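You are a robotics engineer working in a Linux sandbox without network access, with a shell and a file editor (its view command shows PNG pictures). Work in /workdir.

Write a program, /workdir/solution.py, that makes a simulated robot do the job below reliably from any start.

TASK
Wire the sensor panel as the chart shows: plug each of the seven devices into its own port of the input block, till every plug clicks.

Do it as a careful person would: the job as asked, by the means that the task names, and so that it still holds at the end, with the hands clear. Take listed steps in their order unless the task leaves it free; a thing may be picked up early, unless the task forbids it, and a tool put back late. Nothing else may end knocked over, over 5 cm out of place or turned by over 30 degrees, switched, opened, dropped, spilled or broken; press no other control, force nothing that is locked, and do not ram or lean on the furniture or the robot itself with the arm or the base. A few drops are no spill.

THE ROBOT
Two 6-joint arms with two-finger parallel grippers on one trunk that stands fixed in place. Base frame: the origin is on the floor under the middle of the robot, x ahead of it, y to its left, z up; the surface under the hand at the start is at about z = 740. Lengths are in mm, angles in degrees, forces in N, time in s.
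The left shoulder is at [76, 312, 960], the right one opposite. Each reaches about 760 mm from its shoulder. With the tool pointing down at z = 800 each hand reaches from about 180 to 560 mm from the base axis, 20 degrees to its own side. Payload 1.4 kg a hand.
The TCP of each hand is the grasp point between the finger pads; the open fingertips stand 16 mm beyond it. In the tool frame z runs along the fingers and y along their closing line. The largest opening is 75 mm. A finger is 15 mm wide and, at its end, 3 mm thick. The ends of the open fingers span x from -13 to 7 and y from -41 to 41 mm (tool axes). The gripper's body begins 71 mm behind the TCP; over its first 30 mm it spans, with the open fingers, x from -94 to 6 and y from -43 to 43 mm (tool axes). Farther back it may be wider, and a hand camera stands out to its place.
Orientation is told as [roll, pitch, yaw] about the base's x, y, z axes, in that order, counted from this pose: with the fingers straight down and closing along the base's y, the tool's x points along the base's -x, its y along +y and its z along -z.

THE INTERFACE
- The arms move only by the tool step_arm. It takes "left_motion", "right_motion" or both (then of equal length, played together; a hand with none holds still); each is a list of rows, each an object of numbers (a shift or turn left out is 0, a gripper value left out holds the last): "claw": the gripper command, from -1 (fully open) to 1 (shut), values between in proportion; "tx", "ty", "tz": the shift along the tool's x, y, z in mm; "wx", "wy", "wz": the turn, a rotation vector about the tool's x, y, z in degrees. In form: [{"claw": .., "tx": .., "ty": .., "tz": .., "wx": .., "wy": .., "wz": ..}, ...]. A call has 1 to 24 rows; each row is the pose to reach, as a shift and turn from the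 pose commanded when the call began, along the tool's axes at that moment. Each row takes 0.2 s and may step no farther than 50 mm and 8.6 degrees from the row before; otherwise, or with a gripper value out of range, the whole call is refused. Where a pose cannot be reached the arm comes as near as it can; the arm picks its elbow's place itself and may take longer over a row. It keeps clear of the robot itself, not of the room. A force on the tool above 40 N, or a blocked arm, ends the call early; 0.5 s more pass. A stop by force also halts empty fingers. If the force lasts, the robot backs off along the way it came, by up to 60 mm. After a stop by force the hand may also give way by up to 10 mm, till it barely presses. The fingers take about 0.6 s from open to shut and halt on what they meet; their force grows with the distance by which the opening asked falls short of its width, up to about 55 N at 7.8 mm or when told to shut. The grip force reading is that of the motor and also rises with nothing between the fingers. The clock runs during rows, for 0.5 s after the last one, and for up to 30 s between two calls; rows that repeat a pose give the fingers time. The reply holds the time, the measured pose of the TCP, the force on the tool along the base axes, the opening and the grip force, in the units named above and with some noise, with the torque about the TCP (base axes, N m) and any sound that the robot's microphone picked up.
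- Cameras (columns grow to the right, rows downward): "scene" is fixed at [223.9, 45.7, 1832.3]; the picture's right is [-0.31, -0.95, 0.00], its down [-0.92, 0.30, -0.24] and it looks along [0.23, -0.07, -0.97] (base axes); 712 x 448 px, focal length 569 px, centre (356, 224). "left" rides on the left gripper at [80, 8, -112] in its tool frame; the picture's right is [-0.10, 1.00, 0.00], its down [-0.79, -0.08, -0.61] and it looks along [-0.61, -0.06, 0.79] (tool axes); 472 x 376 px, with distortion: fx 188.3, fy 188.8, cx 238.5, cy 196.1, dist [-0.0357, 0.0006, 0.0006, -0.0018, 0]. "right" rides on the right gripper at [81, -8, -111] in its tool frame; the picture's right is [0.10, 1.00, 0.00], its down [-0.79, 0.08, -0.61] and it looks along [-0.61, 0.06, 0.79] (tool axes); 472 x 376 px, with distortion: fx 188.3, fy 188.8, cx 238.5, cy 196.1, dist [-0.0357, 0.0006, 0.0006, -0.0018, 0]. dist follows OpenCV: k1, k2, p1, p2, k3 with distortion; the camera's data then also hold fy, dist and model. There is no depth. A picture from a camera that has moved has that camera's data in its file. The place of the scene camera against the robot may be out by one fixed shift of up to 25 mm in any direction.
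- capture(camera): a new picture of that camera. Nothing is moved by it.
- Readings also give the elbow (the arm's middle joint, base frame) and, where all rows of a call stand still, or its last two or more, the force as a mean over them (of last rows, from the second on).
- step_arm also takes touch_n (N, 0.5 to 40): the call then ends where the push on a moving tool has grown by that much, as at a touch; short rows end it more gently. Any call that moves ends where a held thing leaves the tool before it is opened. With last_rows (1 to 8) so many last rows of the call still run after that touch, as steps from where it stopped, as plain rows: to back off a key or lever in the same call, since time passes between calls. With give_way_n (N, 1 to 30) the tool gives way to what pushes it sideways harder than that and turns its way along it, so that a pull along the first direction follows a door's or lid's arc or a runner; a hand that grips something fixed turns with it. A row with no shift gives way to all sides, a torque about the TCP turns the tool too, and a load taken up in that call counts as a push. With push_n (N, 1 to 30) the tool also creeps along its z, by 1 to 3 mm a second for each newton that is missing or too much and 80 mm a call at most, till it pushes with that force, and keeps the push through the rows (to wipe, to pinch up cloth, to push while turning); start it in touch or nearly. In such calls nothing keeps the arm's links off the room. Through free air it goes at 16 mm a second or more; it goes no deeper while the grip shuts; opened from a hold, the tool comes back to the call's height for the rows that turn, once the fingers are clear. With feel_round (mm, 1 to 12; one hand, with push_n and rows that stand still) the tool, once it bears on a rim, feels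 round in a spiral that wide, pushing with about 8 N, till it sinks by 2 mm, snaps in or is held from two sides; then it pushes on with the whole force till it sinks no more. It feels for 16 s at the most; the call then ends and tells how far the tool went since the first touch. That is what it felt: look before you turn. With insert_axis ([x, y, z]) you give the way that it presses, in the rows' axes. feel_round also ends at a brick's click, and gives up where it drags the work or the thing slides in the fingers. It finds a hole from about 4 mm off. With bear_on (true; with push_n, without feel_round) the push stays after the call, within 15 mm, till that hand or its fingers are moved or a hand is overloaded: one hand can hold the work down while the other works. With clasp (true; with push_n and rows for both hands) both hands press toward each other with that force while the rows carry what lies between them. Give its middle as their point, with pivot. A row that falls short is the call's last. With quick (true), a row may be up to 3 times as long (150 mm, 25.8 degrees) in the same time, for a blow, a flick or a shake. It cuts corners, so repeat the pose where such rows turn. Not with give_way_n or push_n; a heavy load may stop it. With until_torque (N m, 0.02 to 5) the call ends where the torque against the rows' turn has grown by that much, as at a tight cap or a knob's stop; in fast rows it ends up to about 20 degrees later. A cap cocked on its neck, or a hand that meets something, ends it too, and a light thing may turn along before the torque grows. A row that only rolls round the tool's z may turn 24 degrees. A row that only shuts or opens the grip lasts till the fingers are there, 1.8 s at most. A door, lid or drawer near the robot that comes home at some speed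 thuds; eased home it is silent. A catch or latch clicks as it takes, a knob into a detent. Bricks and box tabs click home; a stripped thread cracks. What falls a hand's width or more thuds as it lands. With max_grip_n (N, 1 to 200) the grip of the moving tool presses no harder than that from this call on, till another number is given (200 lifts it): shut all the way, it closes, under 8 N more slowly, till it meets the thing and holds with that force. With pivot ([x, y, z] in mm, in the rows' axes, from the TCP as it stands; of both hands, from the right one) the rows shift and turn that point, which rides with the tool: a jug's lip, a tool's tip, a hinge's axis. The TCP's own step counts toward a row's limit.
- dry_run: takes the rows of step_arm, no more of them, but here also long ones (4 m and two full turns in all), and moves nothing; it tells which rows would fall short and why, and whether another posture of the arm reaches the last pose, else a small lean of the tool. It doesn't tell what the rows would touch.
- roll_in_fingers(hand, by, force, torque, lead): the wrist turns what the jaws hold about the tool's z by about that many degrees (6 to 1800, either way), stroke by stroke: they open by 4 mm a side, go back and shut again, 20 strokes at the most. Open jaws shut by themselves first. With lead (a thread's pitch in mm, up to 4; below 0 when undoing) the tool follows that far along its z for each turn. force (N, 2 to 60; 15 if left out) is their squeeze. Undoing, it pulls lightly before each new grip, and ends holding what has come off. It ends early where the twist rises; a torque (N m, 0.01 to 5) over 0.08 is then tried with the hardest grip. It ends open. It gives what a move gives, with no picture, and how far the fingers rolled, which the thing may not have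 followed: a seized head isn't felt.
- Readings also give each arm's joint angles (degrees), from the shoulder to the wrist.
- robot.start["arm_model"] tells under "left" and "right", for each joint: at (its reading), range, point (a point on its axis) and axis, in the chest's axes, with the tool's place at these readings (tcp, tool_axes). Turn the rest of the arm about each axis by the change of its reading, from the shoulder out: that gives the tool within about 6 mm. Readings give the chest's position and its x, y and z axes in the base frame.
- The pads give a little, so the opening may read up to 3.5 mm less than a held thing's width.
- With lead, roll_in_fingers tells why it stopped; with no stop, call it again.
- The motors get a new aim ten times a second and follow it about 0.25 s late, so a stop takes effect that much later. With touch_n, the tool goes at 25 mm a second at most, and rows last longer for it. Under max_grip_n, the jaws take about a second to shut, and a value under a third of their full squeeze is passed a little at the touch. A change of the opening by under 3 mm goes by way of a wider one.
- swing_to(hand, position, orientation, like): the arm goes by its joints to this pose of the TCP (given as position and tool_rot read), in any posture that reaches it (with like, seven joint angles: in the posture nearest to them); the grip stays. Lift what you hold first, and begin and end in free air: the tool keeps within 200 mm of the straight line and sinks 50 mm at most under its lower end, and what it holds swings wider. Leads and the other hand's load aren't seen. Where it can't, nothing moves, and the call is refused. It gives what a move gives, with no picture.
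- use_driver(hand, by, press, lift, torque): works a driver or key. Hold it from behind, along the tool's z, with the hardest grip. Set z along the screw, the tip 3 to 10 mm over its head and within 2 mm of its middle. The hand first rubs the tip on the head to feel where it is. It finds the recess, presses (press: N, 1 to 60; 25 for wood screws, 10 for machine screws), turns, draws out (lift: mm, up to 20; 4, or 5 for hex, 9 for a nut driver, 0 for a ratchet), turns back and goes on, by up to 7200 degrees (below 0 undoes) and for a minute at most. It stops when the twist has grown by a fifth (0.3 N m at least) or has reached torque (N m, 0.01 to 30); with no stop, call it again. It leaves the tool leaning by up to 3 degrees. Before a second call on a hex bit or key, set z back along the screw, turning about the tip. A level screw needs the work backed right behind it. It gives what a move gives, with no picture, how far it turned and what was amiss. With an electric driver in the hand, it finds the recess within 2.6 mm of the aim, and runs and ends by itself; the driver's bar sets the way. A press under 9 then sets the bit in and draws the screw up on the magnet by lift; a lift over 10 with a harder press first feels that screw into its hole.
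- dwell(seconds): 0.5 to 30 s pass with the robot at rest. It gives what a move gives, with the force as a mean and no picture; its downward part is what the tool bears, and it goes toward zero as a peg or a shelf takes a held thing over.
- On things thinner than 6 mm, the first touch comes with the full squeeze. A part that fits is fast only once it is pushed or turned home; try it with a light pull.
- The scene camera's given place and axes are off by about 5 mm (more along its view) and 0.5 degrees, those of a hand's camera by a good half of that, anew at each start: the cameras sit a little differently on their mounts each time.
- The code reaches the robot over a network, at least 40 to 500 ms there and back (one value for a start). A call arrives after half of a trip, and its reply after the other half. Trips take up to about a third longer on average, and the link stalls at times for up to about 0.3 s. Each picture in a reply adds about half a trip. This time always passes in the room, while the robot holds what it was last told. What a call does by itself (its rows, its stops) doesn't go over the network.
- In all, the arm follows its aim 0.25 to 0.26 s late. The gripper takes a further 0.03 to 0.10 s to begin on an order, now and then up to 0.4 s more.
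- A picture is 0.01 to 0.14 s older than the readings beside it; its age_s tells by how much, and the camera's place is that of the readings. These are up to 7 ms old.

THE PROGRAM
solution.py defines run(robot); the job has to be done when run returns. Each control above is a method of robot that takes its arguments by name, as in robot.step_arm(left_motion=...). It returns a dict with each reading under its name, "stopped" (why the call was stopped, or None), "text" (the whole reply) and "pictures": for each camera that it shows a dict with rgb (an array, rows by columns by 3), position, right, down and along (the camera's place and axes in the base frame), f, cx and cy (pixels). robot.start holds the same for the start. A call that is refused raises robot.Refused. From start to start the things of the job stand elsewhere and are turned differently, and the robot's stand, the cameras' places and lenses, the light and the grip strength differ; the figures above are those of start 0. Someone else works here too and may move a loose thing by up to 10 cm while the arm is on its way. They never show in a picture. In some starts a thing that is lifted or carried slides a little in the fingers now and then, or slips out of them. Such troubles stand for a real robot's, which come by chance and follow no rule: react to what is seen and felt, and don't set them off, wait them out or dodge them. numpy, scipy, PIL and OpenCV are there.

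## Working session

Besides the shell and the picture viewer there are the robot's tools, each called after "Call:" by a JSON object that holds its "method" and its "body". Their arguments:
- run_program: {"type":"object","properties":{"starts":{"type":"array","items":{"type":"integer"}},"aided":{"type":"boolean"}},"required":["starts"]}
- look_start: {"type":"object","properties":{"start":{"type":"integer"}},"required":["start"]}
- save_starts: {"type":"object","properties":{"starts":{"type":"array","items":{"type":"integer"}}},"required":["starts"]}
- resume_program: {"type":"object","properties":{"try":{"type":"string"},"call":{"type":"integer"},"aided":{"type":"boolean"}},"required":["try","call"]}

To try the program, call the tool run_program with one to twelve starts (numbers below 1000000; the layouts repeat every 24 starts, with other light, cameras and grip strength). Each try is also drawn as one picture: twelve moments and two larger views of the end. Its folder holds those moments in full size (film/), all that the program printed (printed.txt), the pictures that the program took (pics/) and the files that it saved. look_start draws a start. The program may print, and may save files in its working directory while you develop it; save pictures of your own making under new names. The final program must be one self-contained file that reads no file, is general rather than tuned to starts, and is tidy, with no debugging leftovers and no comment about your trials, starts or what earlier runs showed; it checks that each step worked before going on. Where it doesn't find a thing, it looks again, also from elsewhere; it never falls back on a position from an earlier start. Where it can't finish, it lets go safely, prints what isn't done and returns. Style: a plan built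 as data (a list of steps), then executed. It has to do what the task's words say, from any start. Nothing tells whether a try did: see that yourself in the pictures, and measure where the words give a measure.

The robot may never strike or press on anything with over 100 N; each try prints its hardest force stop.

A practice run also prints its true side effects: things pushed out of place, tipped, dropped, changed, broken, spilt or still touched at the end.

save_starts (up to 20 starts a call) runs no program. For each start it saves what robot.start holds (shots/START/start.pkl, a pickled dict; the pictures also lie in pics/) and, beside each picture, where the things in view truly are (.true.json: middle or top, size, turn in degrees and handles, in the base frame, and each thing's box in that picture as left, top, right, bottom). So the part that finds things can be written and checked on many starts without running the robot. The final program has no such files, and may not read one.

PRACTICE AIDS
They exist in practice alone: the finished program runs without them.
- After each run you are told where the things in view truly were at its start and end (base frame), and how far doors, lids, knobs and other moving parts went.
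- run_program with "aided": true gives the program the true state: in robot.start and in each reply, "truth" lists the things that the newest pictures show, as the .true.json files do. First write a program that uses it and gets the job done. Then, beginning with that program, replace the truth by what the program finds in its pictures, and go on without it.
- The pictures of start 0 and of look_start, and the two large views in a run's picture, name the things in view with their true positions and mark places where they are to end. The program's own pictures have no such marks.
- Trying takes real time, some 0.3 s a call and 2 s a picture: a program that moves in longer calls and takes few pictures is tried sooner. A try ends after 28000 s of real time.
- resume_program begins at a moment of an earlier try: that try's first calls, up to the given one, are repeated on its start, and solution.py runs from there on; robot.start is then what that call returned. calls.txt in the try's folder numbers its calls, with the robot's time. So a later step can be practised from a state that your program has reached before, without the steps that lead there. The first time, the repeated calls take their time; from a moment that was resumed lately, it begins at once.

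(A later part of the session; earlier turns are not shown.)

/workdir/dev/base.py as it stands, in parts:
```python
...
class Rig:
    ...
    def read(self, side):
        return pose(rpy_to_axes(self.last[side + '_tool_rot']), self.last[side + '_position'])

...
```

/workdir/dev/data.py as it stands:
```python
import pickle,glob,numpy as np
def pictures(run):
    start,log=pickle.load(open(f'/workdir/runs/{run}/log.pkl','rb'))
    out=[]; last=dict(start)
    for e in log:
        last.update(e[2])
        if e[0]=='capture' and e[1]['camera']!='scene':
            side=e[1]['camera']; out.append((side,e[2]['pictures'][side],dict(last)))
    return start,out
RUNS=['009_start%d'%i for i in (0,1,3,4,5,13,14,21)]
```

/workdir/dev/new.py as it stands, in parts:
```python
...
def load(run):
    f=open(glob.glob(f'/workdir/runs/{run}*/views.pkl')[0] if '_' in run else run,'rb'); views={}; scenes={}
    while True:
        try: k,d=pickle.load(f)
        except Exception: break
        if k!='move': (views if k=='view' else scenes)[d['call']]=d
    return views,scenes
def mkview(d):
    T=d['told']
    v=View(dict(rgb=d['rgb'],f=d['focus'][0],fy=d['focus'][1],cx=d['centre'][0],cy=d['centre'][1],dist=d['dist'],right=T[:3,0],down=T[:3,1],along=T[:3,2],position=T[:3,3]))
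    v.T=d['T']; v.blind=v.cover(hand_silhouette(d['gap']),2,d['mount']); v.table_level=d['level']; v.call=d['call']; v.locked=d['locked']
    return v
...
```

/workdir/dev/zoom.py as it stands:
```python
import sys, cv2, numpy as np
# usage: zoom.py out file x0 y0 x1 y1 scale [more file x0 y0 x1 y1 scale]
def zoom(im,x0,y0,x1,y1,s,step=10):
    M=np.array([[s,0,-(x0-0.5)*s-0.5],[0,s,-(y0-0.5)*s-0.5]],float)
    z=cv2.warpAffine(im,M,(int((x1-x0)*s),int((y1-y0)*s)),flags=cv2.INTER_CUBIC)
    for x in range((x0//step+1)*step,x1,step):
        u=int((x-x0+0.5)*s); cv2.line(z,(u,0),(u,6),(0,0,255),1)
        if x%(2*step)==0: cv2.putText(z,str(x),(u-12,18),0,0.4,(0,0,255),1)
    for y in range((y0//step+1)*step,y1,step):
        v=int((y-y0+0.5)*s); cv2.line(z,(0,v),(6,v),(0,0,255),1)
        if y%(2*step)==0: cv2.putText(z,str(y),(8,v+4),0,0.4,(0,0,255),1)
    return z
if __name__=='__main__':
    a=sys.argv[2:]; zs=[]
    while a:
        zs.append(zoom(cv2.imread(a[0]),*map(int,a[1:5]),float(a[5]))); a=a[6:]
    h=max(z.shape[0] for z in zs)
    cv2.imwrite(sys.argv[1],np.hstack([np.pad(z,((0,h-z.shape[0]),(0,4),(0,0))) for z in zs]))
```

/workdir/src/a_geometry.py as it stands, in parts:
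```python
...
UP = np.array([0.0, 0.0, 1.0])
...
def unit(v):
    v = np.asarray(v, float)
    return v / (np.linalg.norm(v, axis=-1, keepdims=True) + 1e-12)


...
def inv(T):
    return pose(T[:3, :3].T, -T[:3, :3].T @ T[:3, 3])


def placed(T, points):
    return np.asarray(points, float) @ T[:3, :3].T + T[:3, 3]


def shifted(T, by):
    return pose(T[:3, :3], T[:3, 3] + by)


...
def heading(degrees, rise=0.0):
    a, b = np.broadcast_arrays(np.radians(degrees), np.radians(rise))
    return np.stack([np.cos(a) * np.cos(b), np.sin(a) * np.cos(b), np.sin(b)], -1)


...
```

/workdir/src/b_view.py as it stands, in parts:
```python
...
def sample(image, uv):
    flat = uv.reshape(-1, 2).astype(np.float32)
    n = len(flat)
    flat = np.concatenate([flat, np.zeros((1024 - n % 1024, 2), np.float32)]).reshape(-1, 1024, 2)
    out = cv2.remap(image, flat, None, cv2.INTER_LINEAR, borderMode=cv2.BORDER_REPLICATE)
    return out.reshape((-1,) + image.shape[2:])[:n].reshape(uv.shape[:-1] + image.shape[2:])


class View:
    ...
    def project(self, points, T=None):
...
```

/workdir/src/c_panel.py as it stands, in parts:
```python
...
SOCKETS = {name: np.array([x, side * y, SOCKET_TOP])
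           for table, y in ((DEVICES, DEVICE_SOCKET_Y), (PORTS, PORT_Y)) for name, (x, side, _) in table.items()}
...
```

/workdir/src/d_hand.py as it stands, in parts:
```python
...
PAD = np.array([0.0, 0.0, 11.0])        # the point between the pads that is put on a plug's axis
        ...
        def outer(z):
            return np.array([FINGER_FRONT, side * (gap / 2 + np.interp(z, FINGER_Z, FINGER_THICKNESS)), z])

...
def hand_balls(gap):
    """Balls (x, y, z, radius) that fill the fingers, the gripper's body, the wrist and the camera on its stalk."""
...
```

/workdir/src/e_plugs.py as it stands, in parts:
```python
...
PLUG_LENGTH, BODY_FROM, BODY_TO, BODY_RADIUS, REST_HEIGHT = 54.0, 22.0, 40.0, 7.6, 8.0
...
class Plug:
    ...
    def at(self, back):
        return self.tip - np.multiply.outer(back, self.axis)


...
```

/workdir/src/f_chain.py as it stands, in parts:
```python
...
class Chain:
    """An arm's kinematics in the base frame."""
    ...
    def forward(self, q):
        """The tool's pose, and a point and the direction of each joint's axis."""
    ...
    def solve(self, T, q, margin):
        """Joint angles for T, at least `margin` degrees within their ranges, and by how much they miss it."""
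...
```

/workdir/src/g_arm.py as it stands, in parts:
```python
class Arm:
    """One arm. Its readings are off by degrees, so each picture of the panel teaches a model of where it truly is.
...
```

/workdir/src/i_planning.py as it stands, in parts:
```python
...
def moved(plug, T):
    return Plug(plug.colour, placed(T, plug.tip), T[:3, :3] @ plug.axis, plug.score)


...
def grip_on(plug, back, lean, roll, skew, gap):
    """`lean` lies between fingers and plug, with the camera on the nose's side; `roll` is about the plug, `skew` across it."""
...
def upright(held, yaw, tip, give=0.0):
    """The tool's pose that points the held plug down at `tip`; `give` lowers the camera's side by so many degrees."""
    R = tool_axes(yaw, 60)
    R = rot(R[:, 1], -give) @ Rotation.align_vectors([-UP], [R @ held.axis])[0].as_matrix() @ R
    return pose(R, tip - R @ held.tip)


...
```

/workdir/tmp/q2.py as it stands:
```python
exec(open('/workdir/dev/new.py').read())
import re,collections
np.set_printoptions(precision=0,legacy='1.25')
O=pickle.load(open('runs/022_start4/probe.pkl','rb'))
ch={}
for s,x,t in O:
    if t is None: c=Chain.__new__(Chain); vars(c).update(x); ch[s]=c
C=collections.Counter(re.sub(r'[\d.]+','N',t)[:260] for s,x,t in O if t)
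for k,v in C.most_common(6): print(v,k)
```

```bash
cd /workdir && cat >> tmp/q2.py <<'E'
good,bad=[],[]
for s,qs,t in O:
    if not t: continue
    if 'every row' in t: good+=[(s,q) for q in qs[8:]]; continue
    r=int(re.search(r'short: row (\d+)',t).group(1)); why=re.search(r'\(row \d+: ([^;]*)',t).group(1)
    if 'body' in why:
        if r<8: continue
        good+=[(s,q) for q in qs[8:r-1]]; bad.append((s,qs[r-1]))
print(len(good),len(bad))
def geo(s,q):
    F,P,A=ch[s].forward(q); g=np.array([1,1 if s=='left' else -1,1])
    return dict(sh=P[1]*g,el=P[2]*g,w1=P[3]*g,w2=P[4]*g,w3=P[5]*g,cam=placed(F,[87,0,-119])*g,body=placed(F,[-44,0,-100])*g,tcp=F[:3,3]*g)
pickle.dump((good,bad,{k:vars(v) for k,v in ch.items()}),open('tmp/probe2.pkl','wb'))
for s,q in bad[:40]:
    g=geo(s,q); print(s[0],q.round(),*[f'{k}{g[k].round()}' for k in('w1','w2','w3','cam')])
E
python3 tmp/q2.py | tail -41 | sed -E 's/\.//g; s/ +/ /g'
```

```text
3481 76
r [ 7 -12 161 22 101 47] w1[ 203 282 1040] w2[253 276 973] w3[221 287 932] cam[128 206 888]
r [-71 8 163 -12 40 -55] w1[109 445 989] w2[130 505 934] w3[146 469 899] cam[ 77 452 788]
r [ -9 -57 145 37 77 -8] w1[ 102 307 1171] w2[ 184 320 1160] w3[ 190 312 1108] cam[125 317 993]
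r [ -36 24 152 23 39 -102] w1[224 419 961] w2[234 426 879] w3[214 378 870] cam[163 431 761]
r [-62 7 153 16 45 -84] w1[ 150 468 1012] w2[172 508 942] w3[176 463 914] cam[ 99 497 813]
r [ 8 0 156 24 103 79] w1[ 231 277 1023] w2[269 272 948] w3[231 285 915] cam[189 166 875]
r [-32 -3 149 34 77 -78] w1[ 223 402 1052] w2[256 422 978] w3[226 394 944] cam[138 484 905]
r [ 13 -30 144 39 96 11] w1[ 194 270 1141] w2[ 260 255 1091] w3[ 241 263 1043] cam[129 265 974]
r [ 36 15 138 24 119 40] w1[ 264 149 1023] w2[299 124 951] w3[278 160 918] cam[159 163 862]
r [-40 -19 159 28 50 -65] w1[ 165 387 1061] w2[208 422 997] w3[197 384 962] cam[116 425 867]
r [-46 -4 143 41 76 -86] w1[ 204 448 1079] w2[ 231 477 1005] w3[210 442 971] cam[115 522 927]
r [ -20 24 156 16 34 -106] w1[235 362 955] w2[250 368 873] w3[219 326 866] cam[201 383 749]
r [-29 -39 145 41 94 3] w1[ 152 351 1157] w2[ 217 386 1117] w3[ 204 382 1066] cam[116 329 984]
r [ 49 -55 139 65 136 43] w1[ 87 269 1197] w2[ 134 214 1153] w3[ 139 247 1112] cam[ 69 247 1001]
r [ 10 5 155 -2 93 4] w1[ 241 267 1016] w2[305 256 962] w3[282 261 915] cam[167 273 853]
r [ 19 -63 146 46 52 -27] w1[ 81 293 1168] w2[ 159 265 1152] w3[ 149 246 1104] cam[125 296 984]
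r [ 27 -11 151 46 119 102] w1[ 214 222 1070] w2[243 208 992] w3[212 242 965] cam[182 139 890]
r [-36 6 149 -6 79 -12] w1[ 225 421 1024] w2[283 464 980] w3[274 449 930] cam[178 408 850]
r [-35 -5 143 42 90 -84] w1[ 229 416 1080] w2[ 261 439 1006] w3[228 416 971] cam[143 516 959]
r [-39 14 142 11 87 -11] w1[ 245 452 1017] w2[287 487 953] w3[265 466 910] cam[154 408 869]
r [ 39 14 141 5 102 22] w1[ 247 149 1020] w2[295 110 964] w3[280 131 918] cam[168 163 857]
r [-16 -16 160 23 86 -17] w1[ 193 338 1050] w2[246 352 986] w3[217 341 943] cam[ 92 344 901]
r [ 43 18 138 11 93 11] w1[ 246 126 1013] w2[287 88 950] w3[266 110 906] cam[161 176 864]
r [ 11 -10 157 20 137 56] w1[ 216 270 1047] w2[270 259 985] w3[243 291 952] cam[181 236 850]
r [ 35 10 149 24 103 95] w1[ 232 179 1014] w2[261 159 938] w3[232 190 906] cam[168 83 863]
r [ 36 11 150 19 90 63] w1[ 227 178 1008] w2[259 154 934] w3[227 178 899] cam[111 118 887]
r [-49 4 147 27 79 -58] w1[ 197 459 1037] w2[224 491 964] w3[204 457 928] cam[ 78 476 894]
r [-37 16 138 21 62 -37] w1[ 262 454 1022] w2[299 482 952] w3[280 446 917] cam[162 437 860]
r [ -2 -7 143 44 90 7] w1[ 261 306 1088] w2[ 300 307 1014] w3[261 306 979] cam[131 287 967]
r [-61 10 147 32 50 -71] w1[ 166 489 1019] w2[179 514 940] w3[178 465 920] cam[ 75 459 838]
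r [ 21 -31 145 66 90 77] w1[ 182 253 1140] w2[ 219 239 1066] w3[ 182 253 1031] cam[ 108 145 1019]
r [-53 -9 157 9 85 -9] w1[ 156 427 1046] w2[196 479 993] w3[185 460 945] cam[102 381 881]
r [ 37 -21 150 31 68 -27] w1[ 184 207 1100] w2[ 235 170 1044] w3[ 206 175 1000] cam[158 274 928]
r [-13 -58 149 69 72 -36] w1[ 101 309 1156] w2[ 162 323 1099] w3[ 139 306 1054] cam[ 37 355 985]
r [ 19 -1 163 2 69 -45] w1[ 199 253 1009] w2[254 234 948] w3[223 231 906] cam[177 334 837]
r [-11 -13 160 19 86 -16] w1[ 201 328 1043] w2[255 339 980] w3[226 330 937] cam[102 341 894]
r [ 18 6 156 18 90 58] w1[ 233 243 1008] w2[270 230 934] w3[233 243 899] cam[131 160 887]
r [ 17 -59 140 51 94 2] w1[ 85 292 1194] w2[ 163 269 1173] w3[ 164 272 1120] cam[ 87 290 1015]
r [-55 28 168 -52 38 -48] w1[136 410 941] w2[179 472 904] w3[191 440 864] cam[136 450 744]
r [ -3 -7 156 34 40 -78] w1[ 224 309 1044] w2[261 311 968] w3[222 281 947] cam[187 352 842]
```

```bash
cd /workdir && cat > tmp/q3.py <<'E'
exec(open('/workdir/dev/new.py').read())
from scipy.optimize import differential_evolution
np.set_printoptions(precision=0,legacy='1.25')
good,bad,cv=pickle.load(open('tmp/probe2.pkl','rb')); ch={}
for s in cv: c=Chain.__new__(Chain); vars(c).update(cv[s]); ch[s]=c
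B=hand_balls(14); B=B[B[:,3]>0]; B=np.vstack([B,[0,0,0,15]])
good=[g for g in good if g[1][2]>130][::3]
def pts(L):
    out=[]
    for s,q in L:
        F,P,A=ch[s].forward(q); g=np.array([1,1 if s=='left' else -1,1]); out.append(placed(F,B[:,:3])*g)
    return np.array(out)
G,Bd=pts(good),pts(bad); print(G.shape)
def parts(X,p):
    a,b,c,d,r,top=p
    be=np.stack([X[...,0]-a,np.abs(X[...,1])-d,np.maximum(X[...,2]-b,c-X[...,2])],-1)
    box=np.linalg.norm(np.maximum(be,0),axis=-1)+np.minimum(be.max(-1),0)
    cyl=np.hypot(np.hypot(X[...,0]-60,X[...,1]-300),np.maximum(X[...,2]-top,0)+np.maximum(900-X[...,2],0))-r
    return (box-B[:,3]).min(1),(cyl-B[:,3]).min(1)
def loss(p):
    g,b=np.minimum(*parts(G,p)),np.minimum(*parts(Bd,p))
    return 3*np.minimum(np.maximum(b+2,0),30).sum()+np.minimum(np.maximum(2-g,0),30).sum()
r=differential_evolution(loss,[(60,220),(850,960),(700,900),(300,600),(30,120),(920,1050)],seed=0,maxiter=40,popsize=10,tol=0.001)
print(r.x,r.fun); g,b=np.minimum(*parts(G,r.x)),np.minimum(*parts(Bd,r.x)); print(np.sort(g)[:40],np.sort(b)[::-1][:30],(g<0).sum(),(g<20).sum())
for i in np.argsort(-b)[:10]: print(bad[i][1].round(),b[i].round(),Bd[i][-1].round(),Bd[i][35].round())
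E
python3 tmp/q3.py
```

```text
(880, 42, 3)
[180. 860. 838. 438.  64. 957.] 1041.1398652937837
[-26. -20. -16. -15. -15. -15. -14. -14. -13. -13. -12. -11. -10.  -9.  -9.  -9.  -9.  -8.  -8.  -8.  -8.  -8.  -7.  -7.  -7.  -7.  -7.  -6.  -6.  -6.  -6.  -6.  -5.  -5.  -5.  -5.  -5.  -4.  -4.
  -4.] [22. 19. 14. 14. 12. 12.  8.  8.  6.  6.  3.  3.  2.  2.  1.  1.  1. -2. -2. -2. -2. -2. -2. -2. -3. -3. -3. -3. -4. -4.] 57 245
[ 21. -31. 145.  66.  90.  77.] 22.0 [157. 217. 900.] [ 103.  149. 1019.]
[-66.   5. 143.  30.  72. -51.] 19.0 [160. 480. 804.] [ 46. 462. 896.]
[ 27. -11. 151.  46. 119. 102.] 14.0 [220. 268. 830.] [176. 141. 890.]
[ 26. -35. 143.  71. 114.  69.] 14.0 [172. 279. 917.] [ 85. 187. 993.]
[-32.  -3. 149.  34.  77. -78.] 12.0 [210. 400. 807.] [142. 488. 904.]
[ 35.   2. 146.  31.  90. -37.] 12.0 [217. 222. 806.] [196. 307. 925.]
[-46.  -4. 143.  41.  76. -86.] 8.0 [201. 447. 833.] [119. 527. 927.]
[-35.  -5. 143.  42.  90. -84.] 8.0 [200. 450. 840.] [148. 520. 959.]
[-53.  -9. 157.   9.  85.  -9.] 6.0 [196. 467. 808.] [ 98. 385. 881.]
[ 86. -21. 145.  44. 113.  33.] 6.0 [113. 127. 881.] [ 13. 207. 954.]
```

```bash
cd /workdir && cat > tmp/q3.py <<'E'
exec(open('/workdir/dev/new.py').read())
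from scipy.optimize import differential_evolution
np.set_printoptions(precision=0,legacy='1.25')
good,bad,cv=pickle.load(open('tmp/probe2.pkl','rb')); ch={}
for s in cv: c=Chain.__new__(Chain); vars(c).update(cv[s]); ch[s]=c
B=hand_balls(14); B=B[B[:,3]>0]; B=np.vstack([B,[0,0,0,15]])
good=[g for g in good if g[1][2]>130][::2]
def pts(L):
    out=[]; sh=[]
    for s,q in L:
        F,P,A=ch[s].forward(q); g=np.array([1,1 if s=='left' else -1,1]); out.append(placed(F,B[:,:3])*g); sh.append([P[1]*g,P[2]*g])
    return np.array(out),np.array(sh)
G,Bd=pts(good),pts(bad)
def parts(XS,p):
    X,S=XS; a,b,c,d,r,top,r2,cam=p
    R=B[:,3]+cam*(B[:,0]>80)
    be=np.stack([X[...,0]-a,np.abs(X[...,1])-d,np.maximum(X[...,2]-b,c-X[...,2])],-1)
    box=np.linalg.norm(np.maximum(be,0),axis=-1)+np.minimum(be.max(-1),0)
    cyl=np.hypot(np.hypot(X[...,0]-60,X[...,1]-300),np.maximum(X[...,2]-top,0)+np.maximum(860-X[...,2],0))-r
    u=unit(S[:,1]-S[:,0])[:,None]; t=np.clip(((X-S[:,:1])*u).sum(-1),0,264); cap=np.linalg.norm(X-S[:,:1]-t[...,None]*u,axis=-1)-r2
    return np.array([(box-R).min(1),(cyl-R).min(1),(cap-R).min(1)])
def loss(p):
    g,b=parts(G,p).min(0),parts(Bd,p).min(0)
    return 3*np.minimum(np.maximum(b+1,0),20).sum()+np.minimum(np.maximum(1-g,0),20).sum()
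r=differential_evolution(loss,[(100,200),(830,920),(700,900),(350,600),(20,100),(900,1020),(10,80),(-5,30)],seed=0,maxiter=60,popsize=8,tol=0.001)
print(r.x,r.fun); g,b=parts(G,r.x).min(0),parts(Bd,r.x).min(0); print(np.sort(g)[:30],np.sort(b)[::-1][:20],(g<0).sum(),(g<20).sum(),np.bincount(parts(Bd,r.x).argmin(0)))
for i in np.argsort(-b)[:6]: print(bad[i][1].round(),b[i].round(),Bd[0][i][-1].round(),Bd[0][i][35].round())
E
python3 tmp/q3.py
```

```text
[174. 867. 834. 420.  65. 900.  47.  -5.] 901.0356331165042
[-20. -18. -17. -15. -13. -13. -11. -11. -11. -11. -11. -10. -10. -10.  -8.  -8.  -7.  -7.  -7.  -7.  -6.  -5.  -5.  -5.  -5.  -4.  -4.  -4.  -4.  -3.] [30. 24. 23. 18. 13. 12. 10.  8.  7.  7.  7.  6.  4.  3.  3.  2.  2.  1.  1.  0.] 53 293 [54  5 17]
[-66.   5. 143.  30.  72. -51.] 30.0 [160. 480. 804.] [ 46. 462. 896.]
[-35.  -5. 143.  42.  90. -84.] 24.0 [200. 450. 840.] [148. 520. 959.]
[-46.  -4. 143.  41.  76. -86.] 23.0 [201. 447. 833.] [119. 527. 927.]
[ 21. -31. 145.  66.  90.  77.] 18.0 [157. 217. 900.] [ 103.  149. 1019.]
[ 27. -11. 151.  46. 119. 102.] 13.0 [220. 268. 830.] [176. 141. 890.]
[ 26. -35. 143.  71. 114.  69.] 12.0 [172. 279. 917.] [ 85. 187. 993.]
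```

```bash
cd /workdir && cat > tmp/q4.py <<'E'
exec(open('/workdir/tmp/q3.py').read().split("good=[g for")[0])
exec("def pts"+open('/workdir/tmp/q3.py').read().split("def pts")[1].split("G,Bd=")[0]); exec("def parts"+open('/workdir/tmp/q3.py').read().split("def parts")[1].split("def loss")[0])
p=[174,867,834,420,65,900,47,-5]
held=moved(Plug('yellow',np.array([0,0,8.]),heading(0)),inv(grip_on(Plug('yellow',np.array([0,0,8.]),heading(0)),33,60,0,0,32).tool))
for O in ([425,-115],[425,-15],[425,35]):
  for name in ('5','6','BIN C','VACUUM','3'):
    side='left' if SOCKETS[name][1]>0 else 'right'; s=1 if side=='left' else -1; c=ch[side]; line=f'{O} {name:6}'
    for yaw in (10,0,-10,-20,-30,-45):
        T=shifted(upright(held,s*yaw,SOCKETS[name]-10*UP),[*O,740]); q,m=c.solve(T,np.array([0.0, 20, 115, 60, 90, 0]),2.0)
        if m>1: line+='   x        |'; continue
        F,o,a=c.forward(q); dq=Arm.YIELD*(np.cross(a,placed(F,held.tip)-o)@[0,0,-24])/1000
        qh=c.solve(shifted(T,32*UP),q,1.0)[0]; qu=c.solve(shifted(T,100*UP),q,1.0)[0]
        r=parts(pts([(side,q+dq),(side,qh),(side,qu)]),p).min(0)
        line+=f'q{q[2]:.0f} {r[0]:3.0f}{r[1]:3.0f}{r[2]:3.0f}|'
    print(line)
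E
python3 tmp/q4.py; python3 - <<'E'
import json,glob
for s in range(24):
    t=json.load(open(glob.glob(f'/workdir/shots/{s}/pics/*scene.true.json')[0]))
    t=t if isinstance(t,list) else t.get('things',t)
    print(s,[ (x['name'],x.get('centre')) for x in t if 'panel' in x['name'] or 'block' in x['name']][:1],end='; ')
E
```

```text
[425, -115] 5     q90 -12 20 24|q103 -11 18 23|q113 -11 20 24|q119  -9 25 29|q124  -6 35 38|q128   8 57 59|
[425, -115] 6     q153  -2 20 24|q159  -4 18 23|q163  -4 20 24|q166  -1 25 29|q166   5 35 38|q164  21 52 59|
[425, -115] BIN C q123  -6 20 24|q133 -10 18 23|q139 -10 20 24|q144  -6 25 29|q147   1 35 38|q149  18 57 59|
[425, -115] VACUUMq161  30 66 67|q163  27 51 66|q164  26 46 67|q163  32 52 73|q160  40 69 83|q153  57104106|
[425, -115] 3     q87   4 66 67|q99  -1 64 66|q107  -0 66 67|q113   6 71 73|q118  16 82 83|q120  40105106|
[425, -15] 5     q122  -6 20 24|q131 -10 18 23|q138 -10 20 24|q143  -6 25 29|q146   1 35 38|q148  17 57 59|
[425, -15] 6     q129  -5 20 24|q138  -9 18 23|q144  -9 20 24|q149  -5 25 29|q152   1 35 38|q153  18 57 59|
[425, -15] BIN C q148  -3 20 24|q155  -5 18 23|q159  -5 20 24|q162  -2 25 29|q164   4 35 38|q162  20 56 59|
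[425, -15] VACUUMq147  27 66 67|q152  26 64 66|q155  28 66 67|q157  32 71 73|q157  37 72 83|q154  53 91106|
[425, -15] 3     q117  15 66 67|q125  12 64 66|q131  13 66 67|q136  18 71 73|q138  27 82 83|q139  46105106|
[425, 35] 5     q135  -5 20 24|q143  -8 18 23|q149  -8 20 24|q153  -5 25 29|q155   2 35 38|q156  18 57 59|
[425, 35] 6     q116  -7 20 24|q126 -10 18 23|q133 -10 20 24|q138  -7 25 29|q142   0 35 38|q144  17 57 59|
[425, 35] BIN C q158  -1 20 24|q164  -3 18 23|q167  -3 20 24|q169   0 25 29|q169   6 28 38|q166  22 50 59|
[425, 35] VACUUMq137  23 66 67|q144  22 64 66|q148  23 66 67|q151  28 71 73|q152  34 82 83|q150  51 98106|
[425, 35] 3     q129  20 66 67|q136  18 64 66|q141  19 66 67|q145  24 71 73|q147  31 82 83|q146  50105106|
0 []; 1 []; 2 []; 3 []; 4 []; 5 []; 6 []; 7 []; 8 []; 9 []; 10 []; 11 []; 12 []; 13 []; 14 []; 15 []; 16 []; 17 []; 18 []; 19 []; 20 []; 21 []; 22 []; 23 []; 
```

```bash
cd /workdir && python3 - <<'E'
import json,glob
for s in range(24):
    t=json.load(open(glob.glob(f'/workdir/shots/{s}/pics/*scene.true.json')[0]))
    if s==0: print(type(t), (list(t.keys()) if isinstance(t,dict) else ''), [x['name'] for x in (t if isinstance(t,list) else t['things'])])
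    break
E
for r in runs/021_* runs/018_*; do echo -n "$r "; grep -m1 "first lock" $r/trace.txt | sed 's/.*first lock//'; done; grep -h "body" runs/021_start8/trace.txt | cut -c1-200; cat dev/data.py
```

```text
<class 'dict'> ['time_s', 'things'] ['green lead', 'green plug', 'green plug', 'yellow lead', 'yellow plug', 'yellow plug', 'yellow lead', 'yellow plug', 'yellow plug', 'yellow lead', 'yellow plug', 'yellow plug', 'black lead', 'black plug', 'black plug', 'yellow lead']
runs/021_start1  0.8474320241691843 [474.9 -23.9 747.7]
runs/021_start4  0.7563218390804598 [ 421.8 -110.9  745.8]
runs/021_start5  0.7856154910096819 [463.5 -11.1 735.9]
runs/021_start7  0.8300653594771242 [473.6  20.7 746.6]
runs/021_start8  0.8931788931788932 [482.9  29.1 739.8]
runs/021_start9  0.7883435582822086 [489.1 -28.4 756.5]
runs/018_start0  0.8321596244131455 [467.6  45.5 734.2]
runs/018_start1  0.8551617873651772 [476.1 -22.3 746.6]
runs/018_start2  0.8482676224611708 [477.1  -9.2 730.1]
runs/018_start3  0.7981157469717362 [477.5 -23.2 736.4]
import pickle,glob,numpy as np
def pictures(run):
    start,log=pickle.load(open(f'/workdir/runs/{run}/log.pkl','rb'))
    out=[]; last=dict(start)
    for e in log:
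        last.update(e[2])
        if e[0]=='capture' and e[1]['camera']!='scene':
            side=e[1]['camera']; out.append((side,e[2]['pictures'][side],dict(last)))
    return start,out
RUNS=['009_start%d'%i for i in (0,1,3,4,5,13,14,21)]
```

```bash
cd /workdir && cat > tmp/h3.py <<'E'
exec(open('/workdir/dev/new.py').read())
H=pickle.load(open('/workdir/tmp/held.pkl','rb'))
def nut_edge(view, mount, held):
    """Where the metal nut begins, in mm behind the supposed tip; and how clear that edge is."""
    backs = np.arange(50, -8, -0.5)
    facing = unit(np.cross(np.cross(held.axis, mount[:3, 3] - PAD), held.axis))
    points = held.at(backs)[:, None] + BODY_RADIUS * facing + np.outer([-3, -1.5, 0, 1.5, 3], [0, 1, 0])
    grey = np.log(np.median(sample(view.rgb.min(2), view.project(points, mount)), 1) / view.table_level + 0.12)
    steps = np.array([grey[i + 2:i + 12].min() * 0.5 + grey[i + 1:i + 5].mean() * 0.5 - grey[i - 4:i].mean() * 0.5 - grey[i - 12:i - 1].max() * 0.5 for i in range(12, len(backs) - 12)])
    best = steps.argmax()
    return backs[best + 12], steps[best]
R=[]
for h in H:
    r=h[9]; v=mkview(h[8]); m=h[8]['mount']; T=v.T@inv(m)
    held=moved(Plug('x',r['mine']+26.5*r['axis'],r['axis']),inv(T))
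    b,s=nut_edge(v,m,held)
    R.append((22-b,r['e'][2],s,h[4],r['e'][0],h[2],h[0],h[1]))
for name in (['SUPPLY','24 V'],['NETWORK','NET'],None):
    S=[x for x in R if (x[5] in name if name else x[5] not in('SUPPLY','24 V','NETWORK','NET')) and x[3]<20 and abs(x[4])<6]
    d=np.array([x[0]-x[1] for x in S]); o=np.array([x[1] for x in S]); s=np.array([x[2] for x in S])
    print(name,len(S),'new',np.percentile(d,[0,5,25,50,75,95,100]),'old',np.percentile(-o,[0,5,25,50,75,95,100]),'step',np.percentile(s,[0,5,50,100]))
    print([(x[6][-6:],x[7],round(x[0],1),round(x[1],1),round(x[2],2)) for x in S if abs(x[0]-x[1])>3.5][:8])
E
python3 tmp/h3.py | sed 's/np.float[0-9]*//g'
```

```text
['SUPPLY', '24 V'] 65 new [-2.59 -2.09 -1.58 -0.95 -0.4   0.59 21.76] old [-2.09 -1.31 -0.57 -0.08  0.55  1.29 21.26] step [0.86 0.9  1.07 1.43]
[('start5', 222, (0.5), (-21.3), (1.2))]
['NETWORK', 'NET'] 42 new [-3.36 -2.98 -1.36 -0.75 -0.43  0.15  0.47] old [-2.86 -2.49 -0.97 -0.27  0.12  0.99 20.5 ] step [0.72 0.83 1.06 1.45]
[]
None 131 new [-4.34 -2.52 -1.58 -0.9  -0.4   0.28  0.83] old [-3.46 -2.14 -0.69 -0.08  0.41  1.1   8.43] step [0.59 0.86 1.11 1.47]
[('start4', 640, (-1.0), (2.6), (0.89)), ('start4', 657, (-1.5), (2.8), (0.66))]
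```

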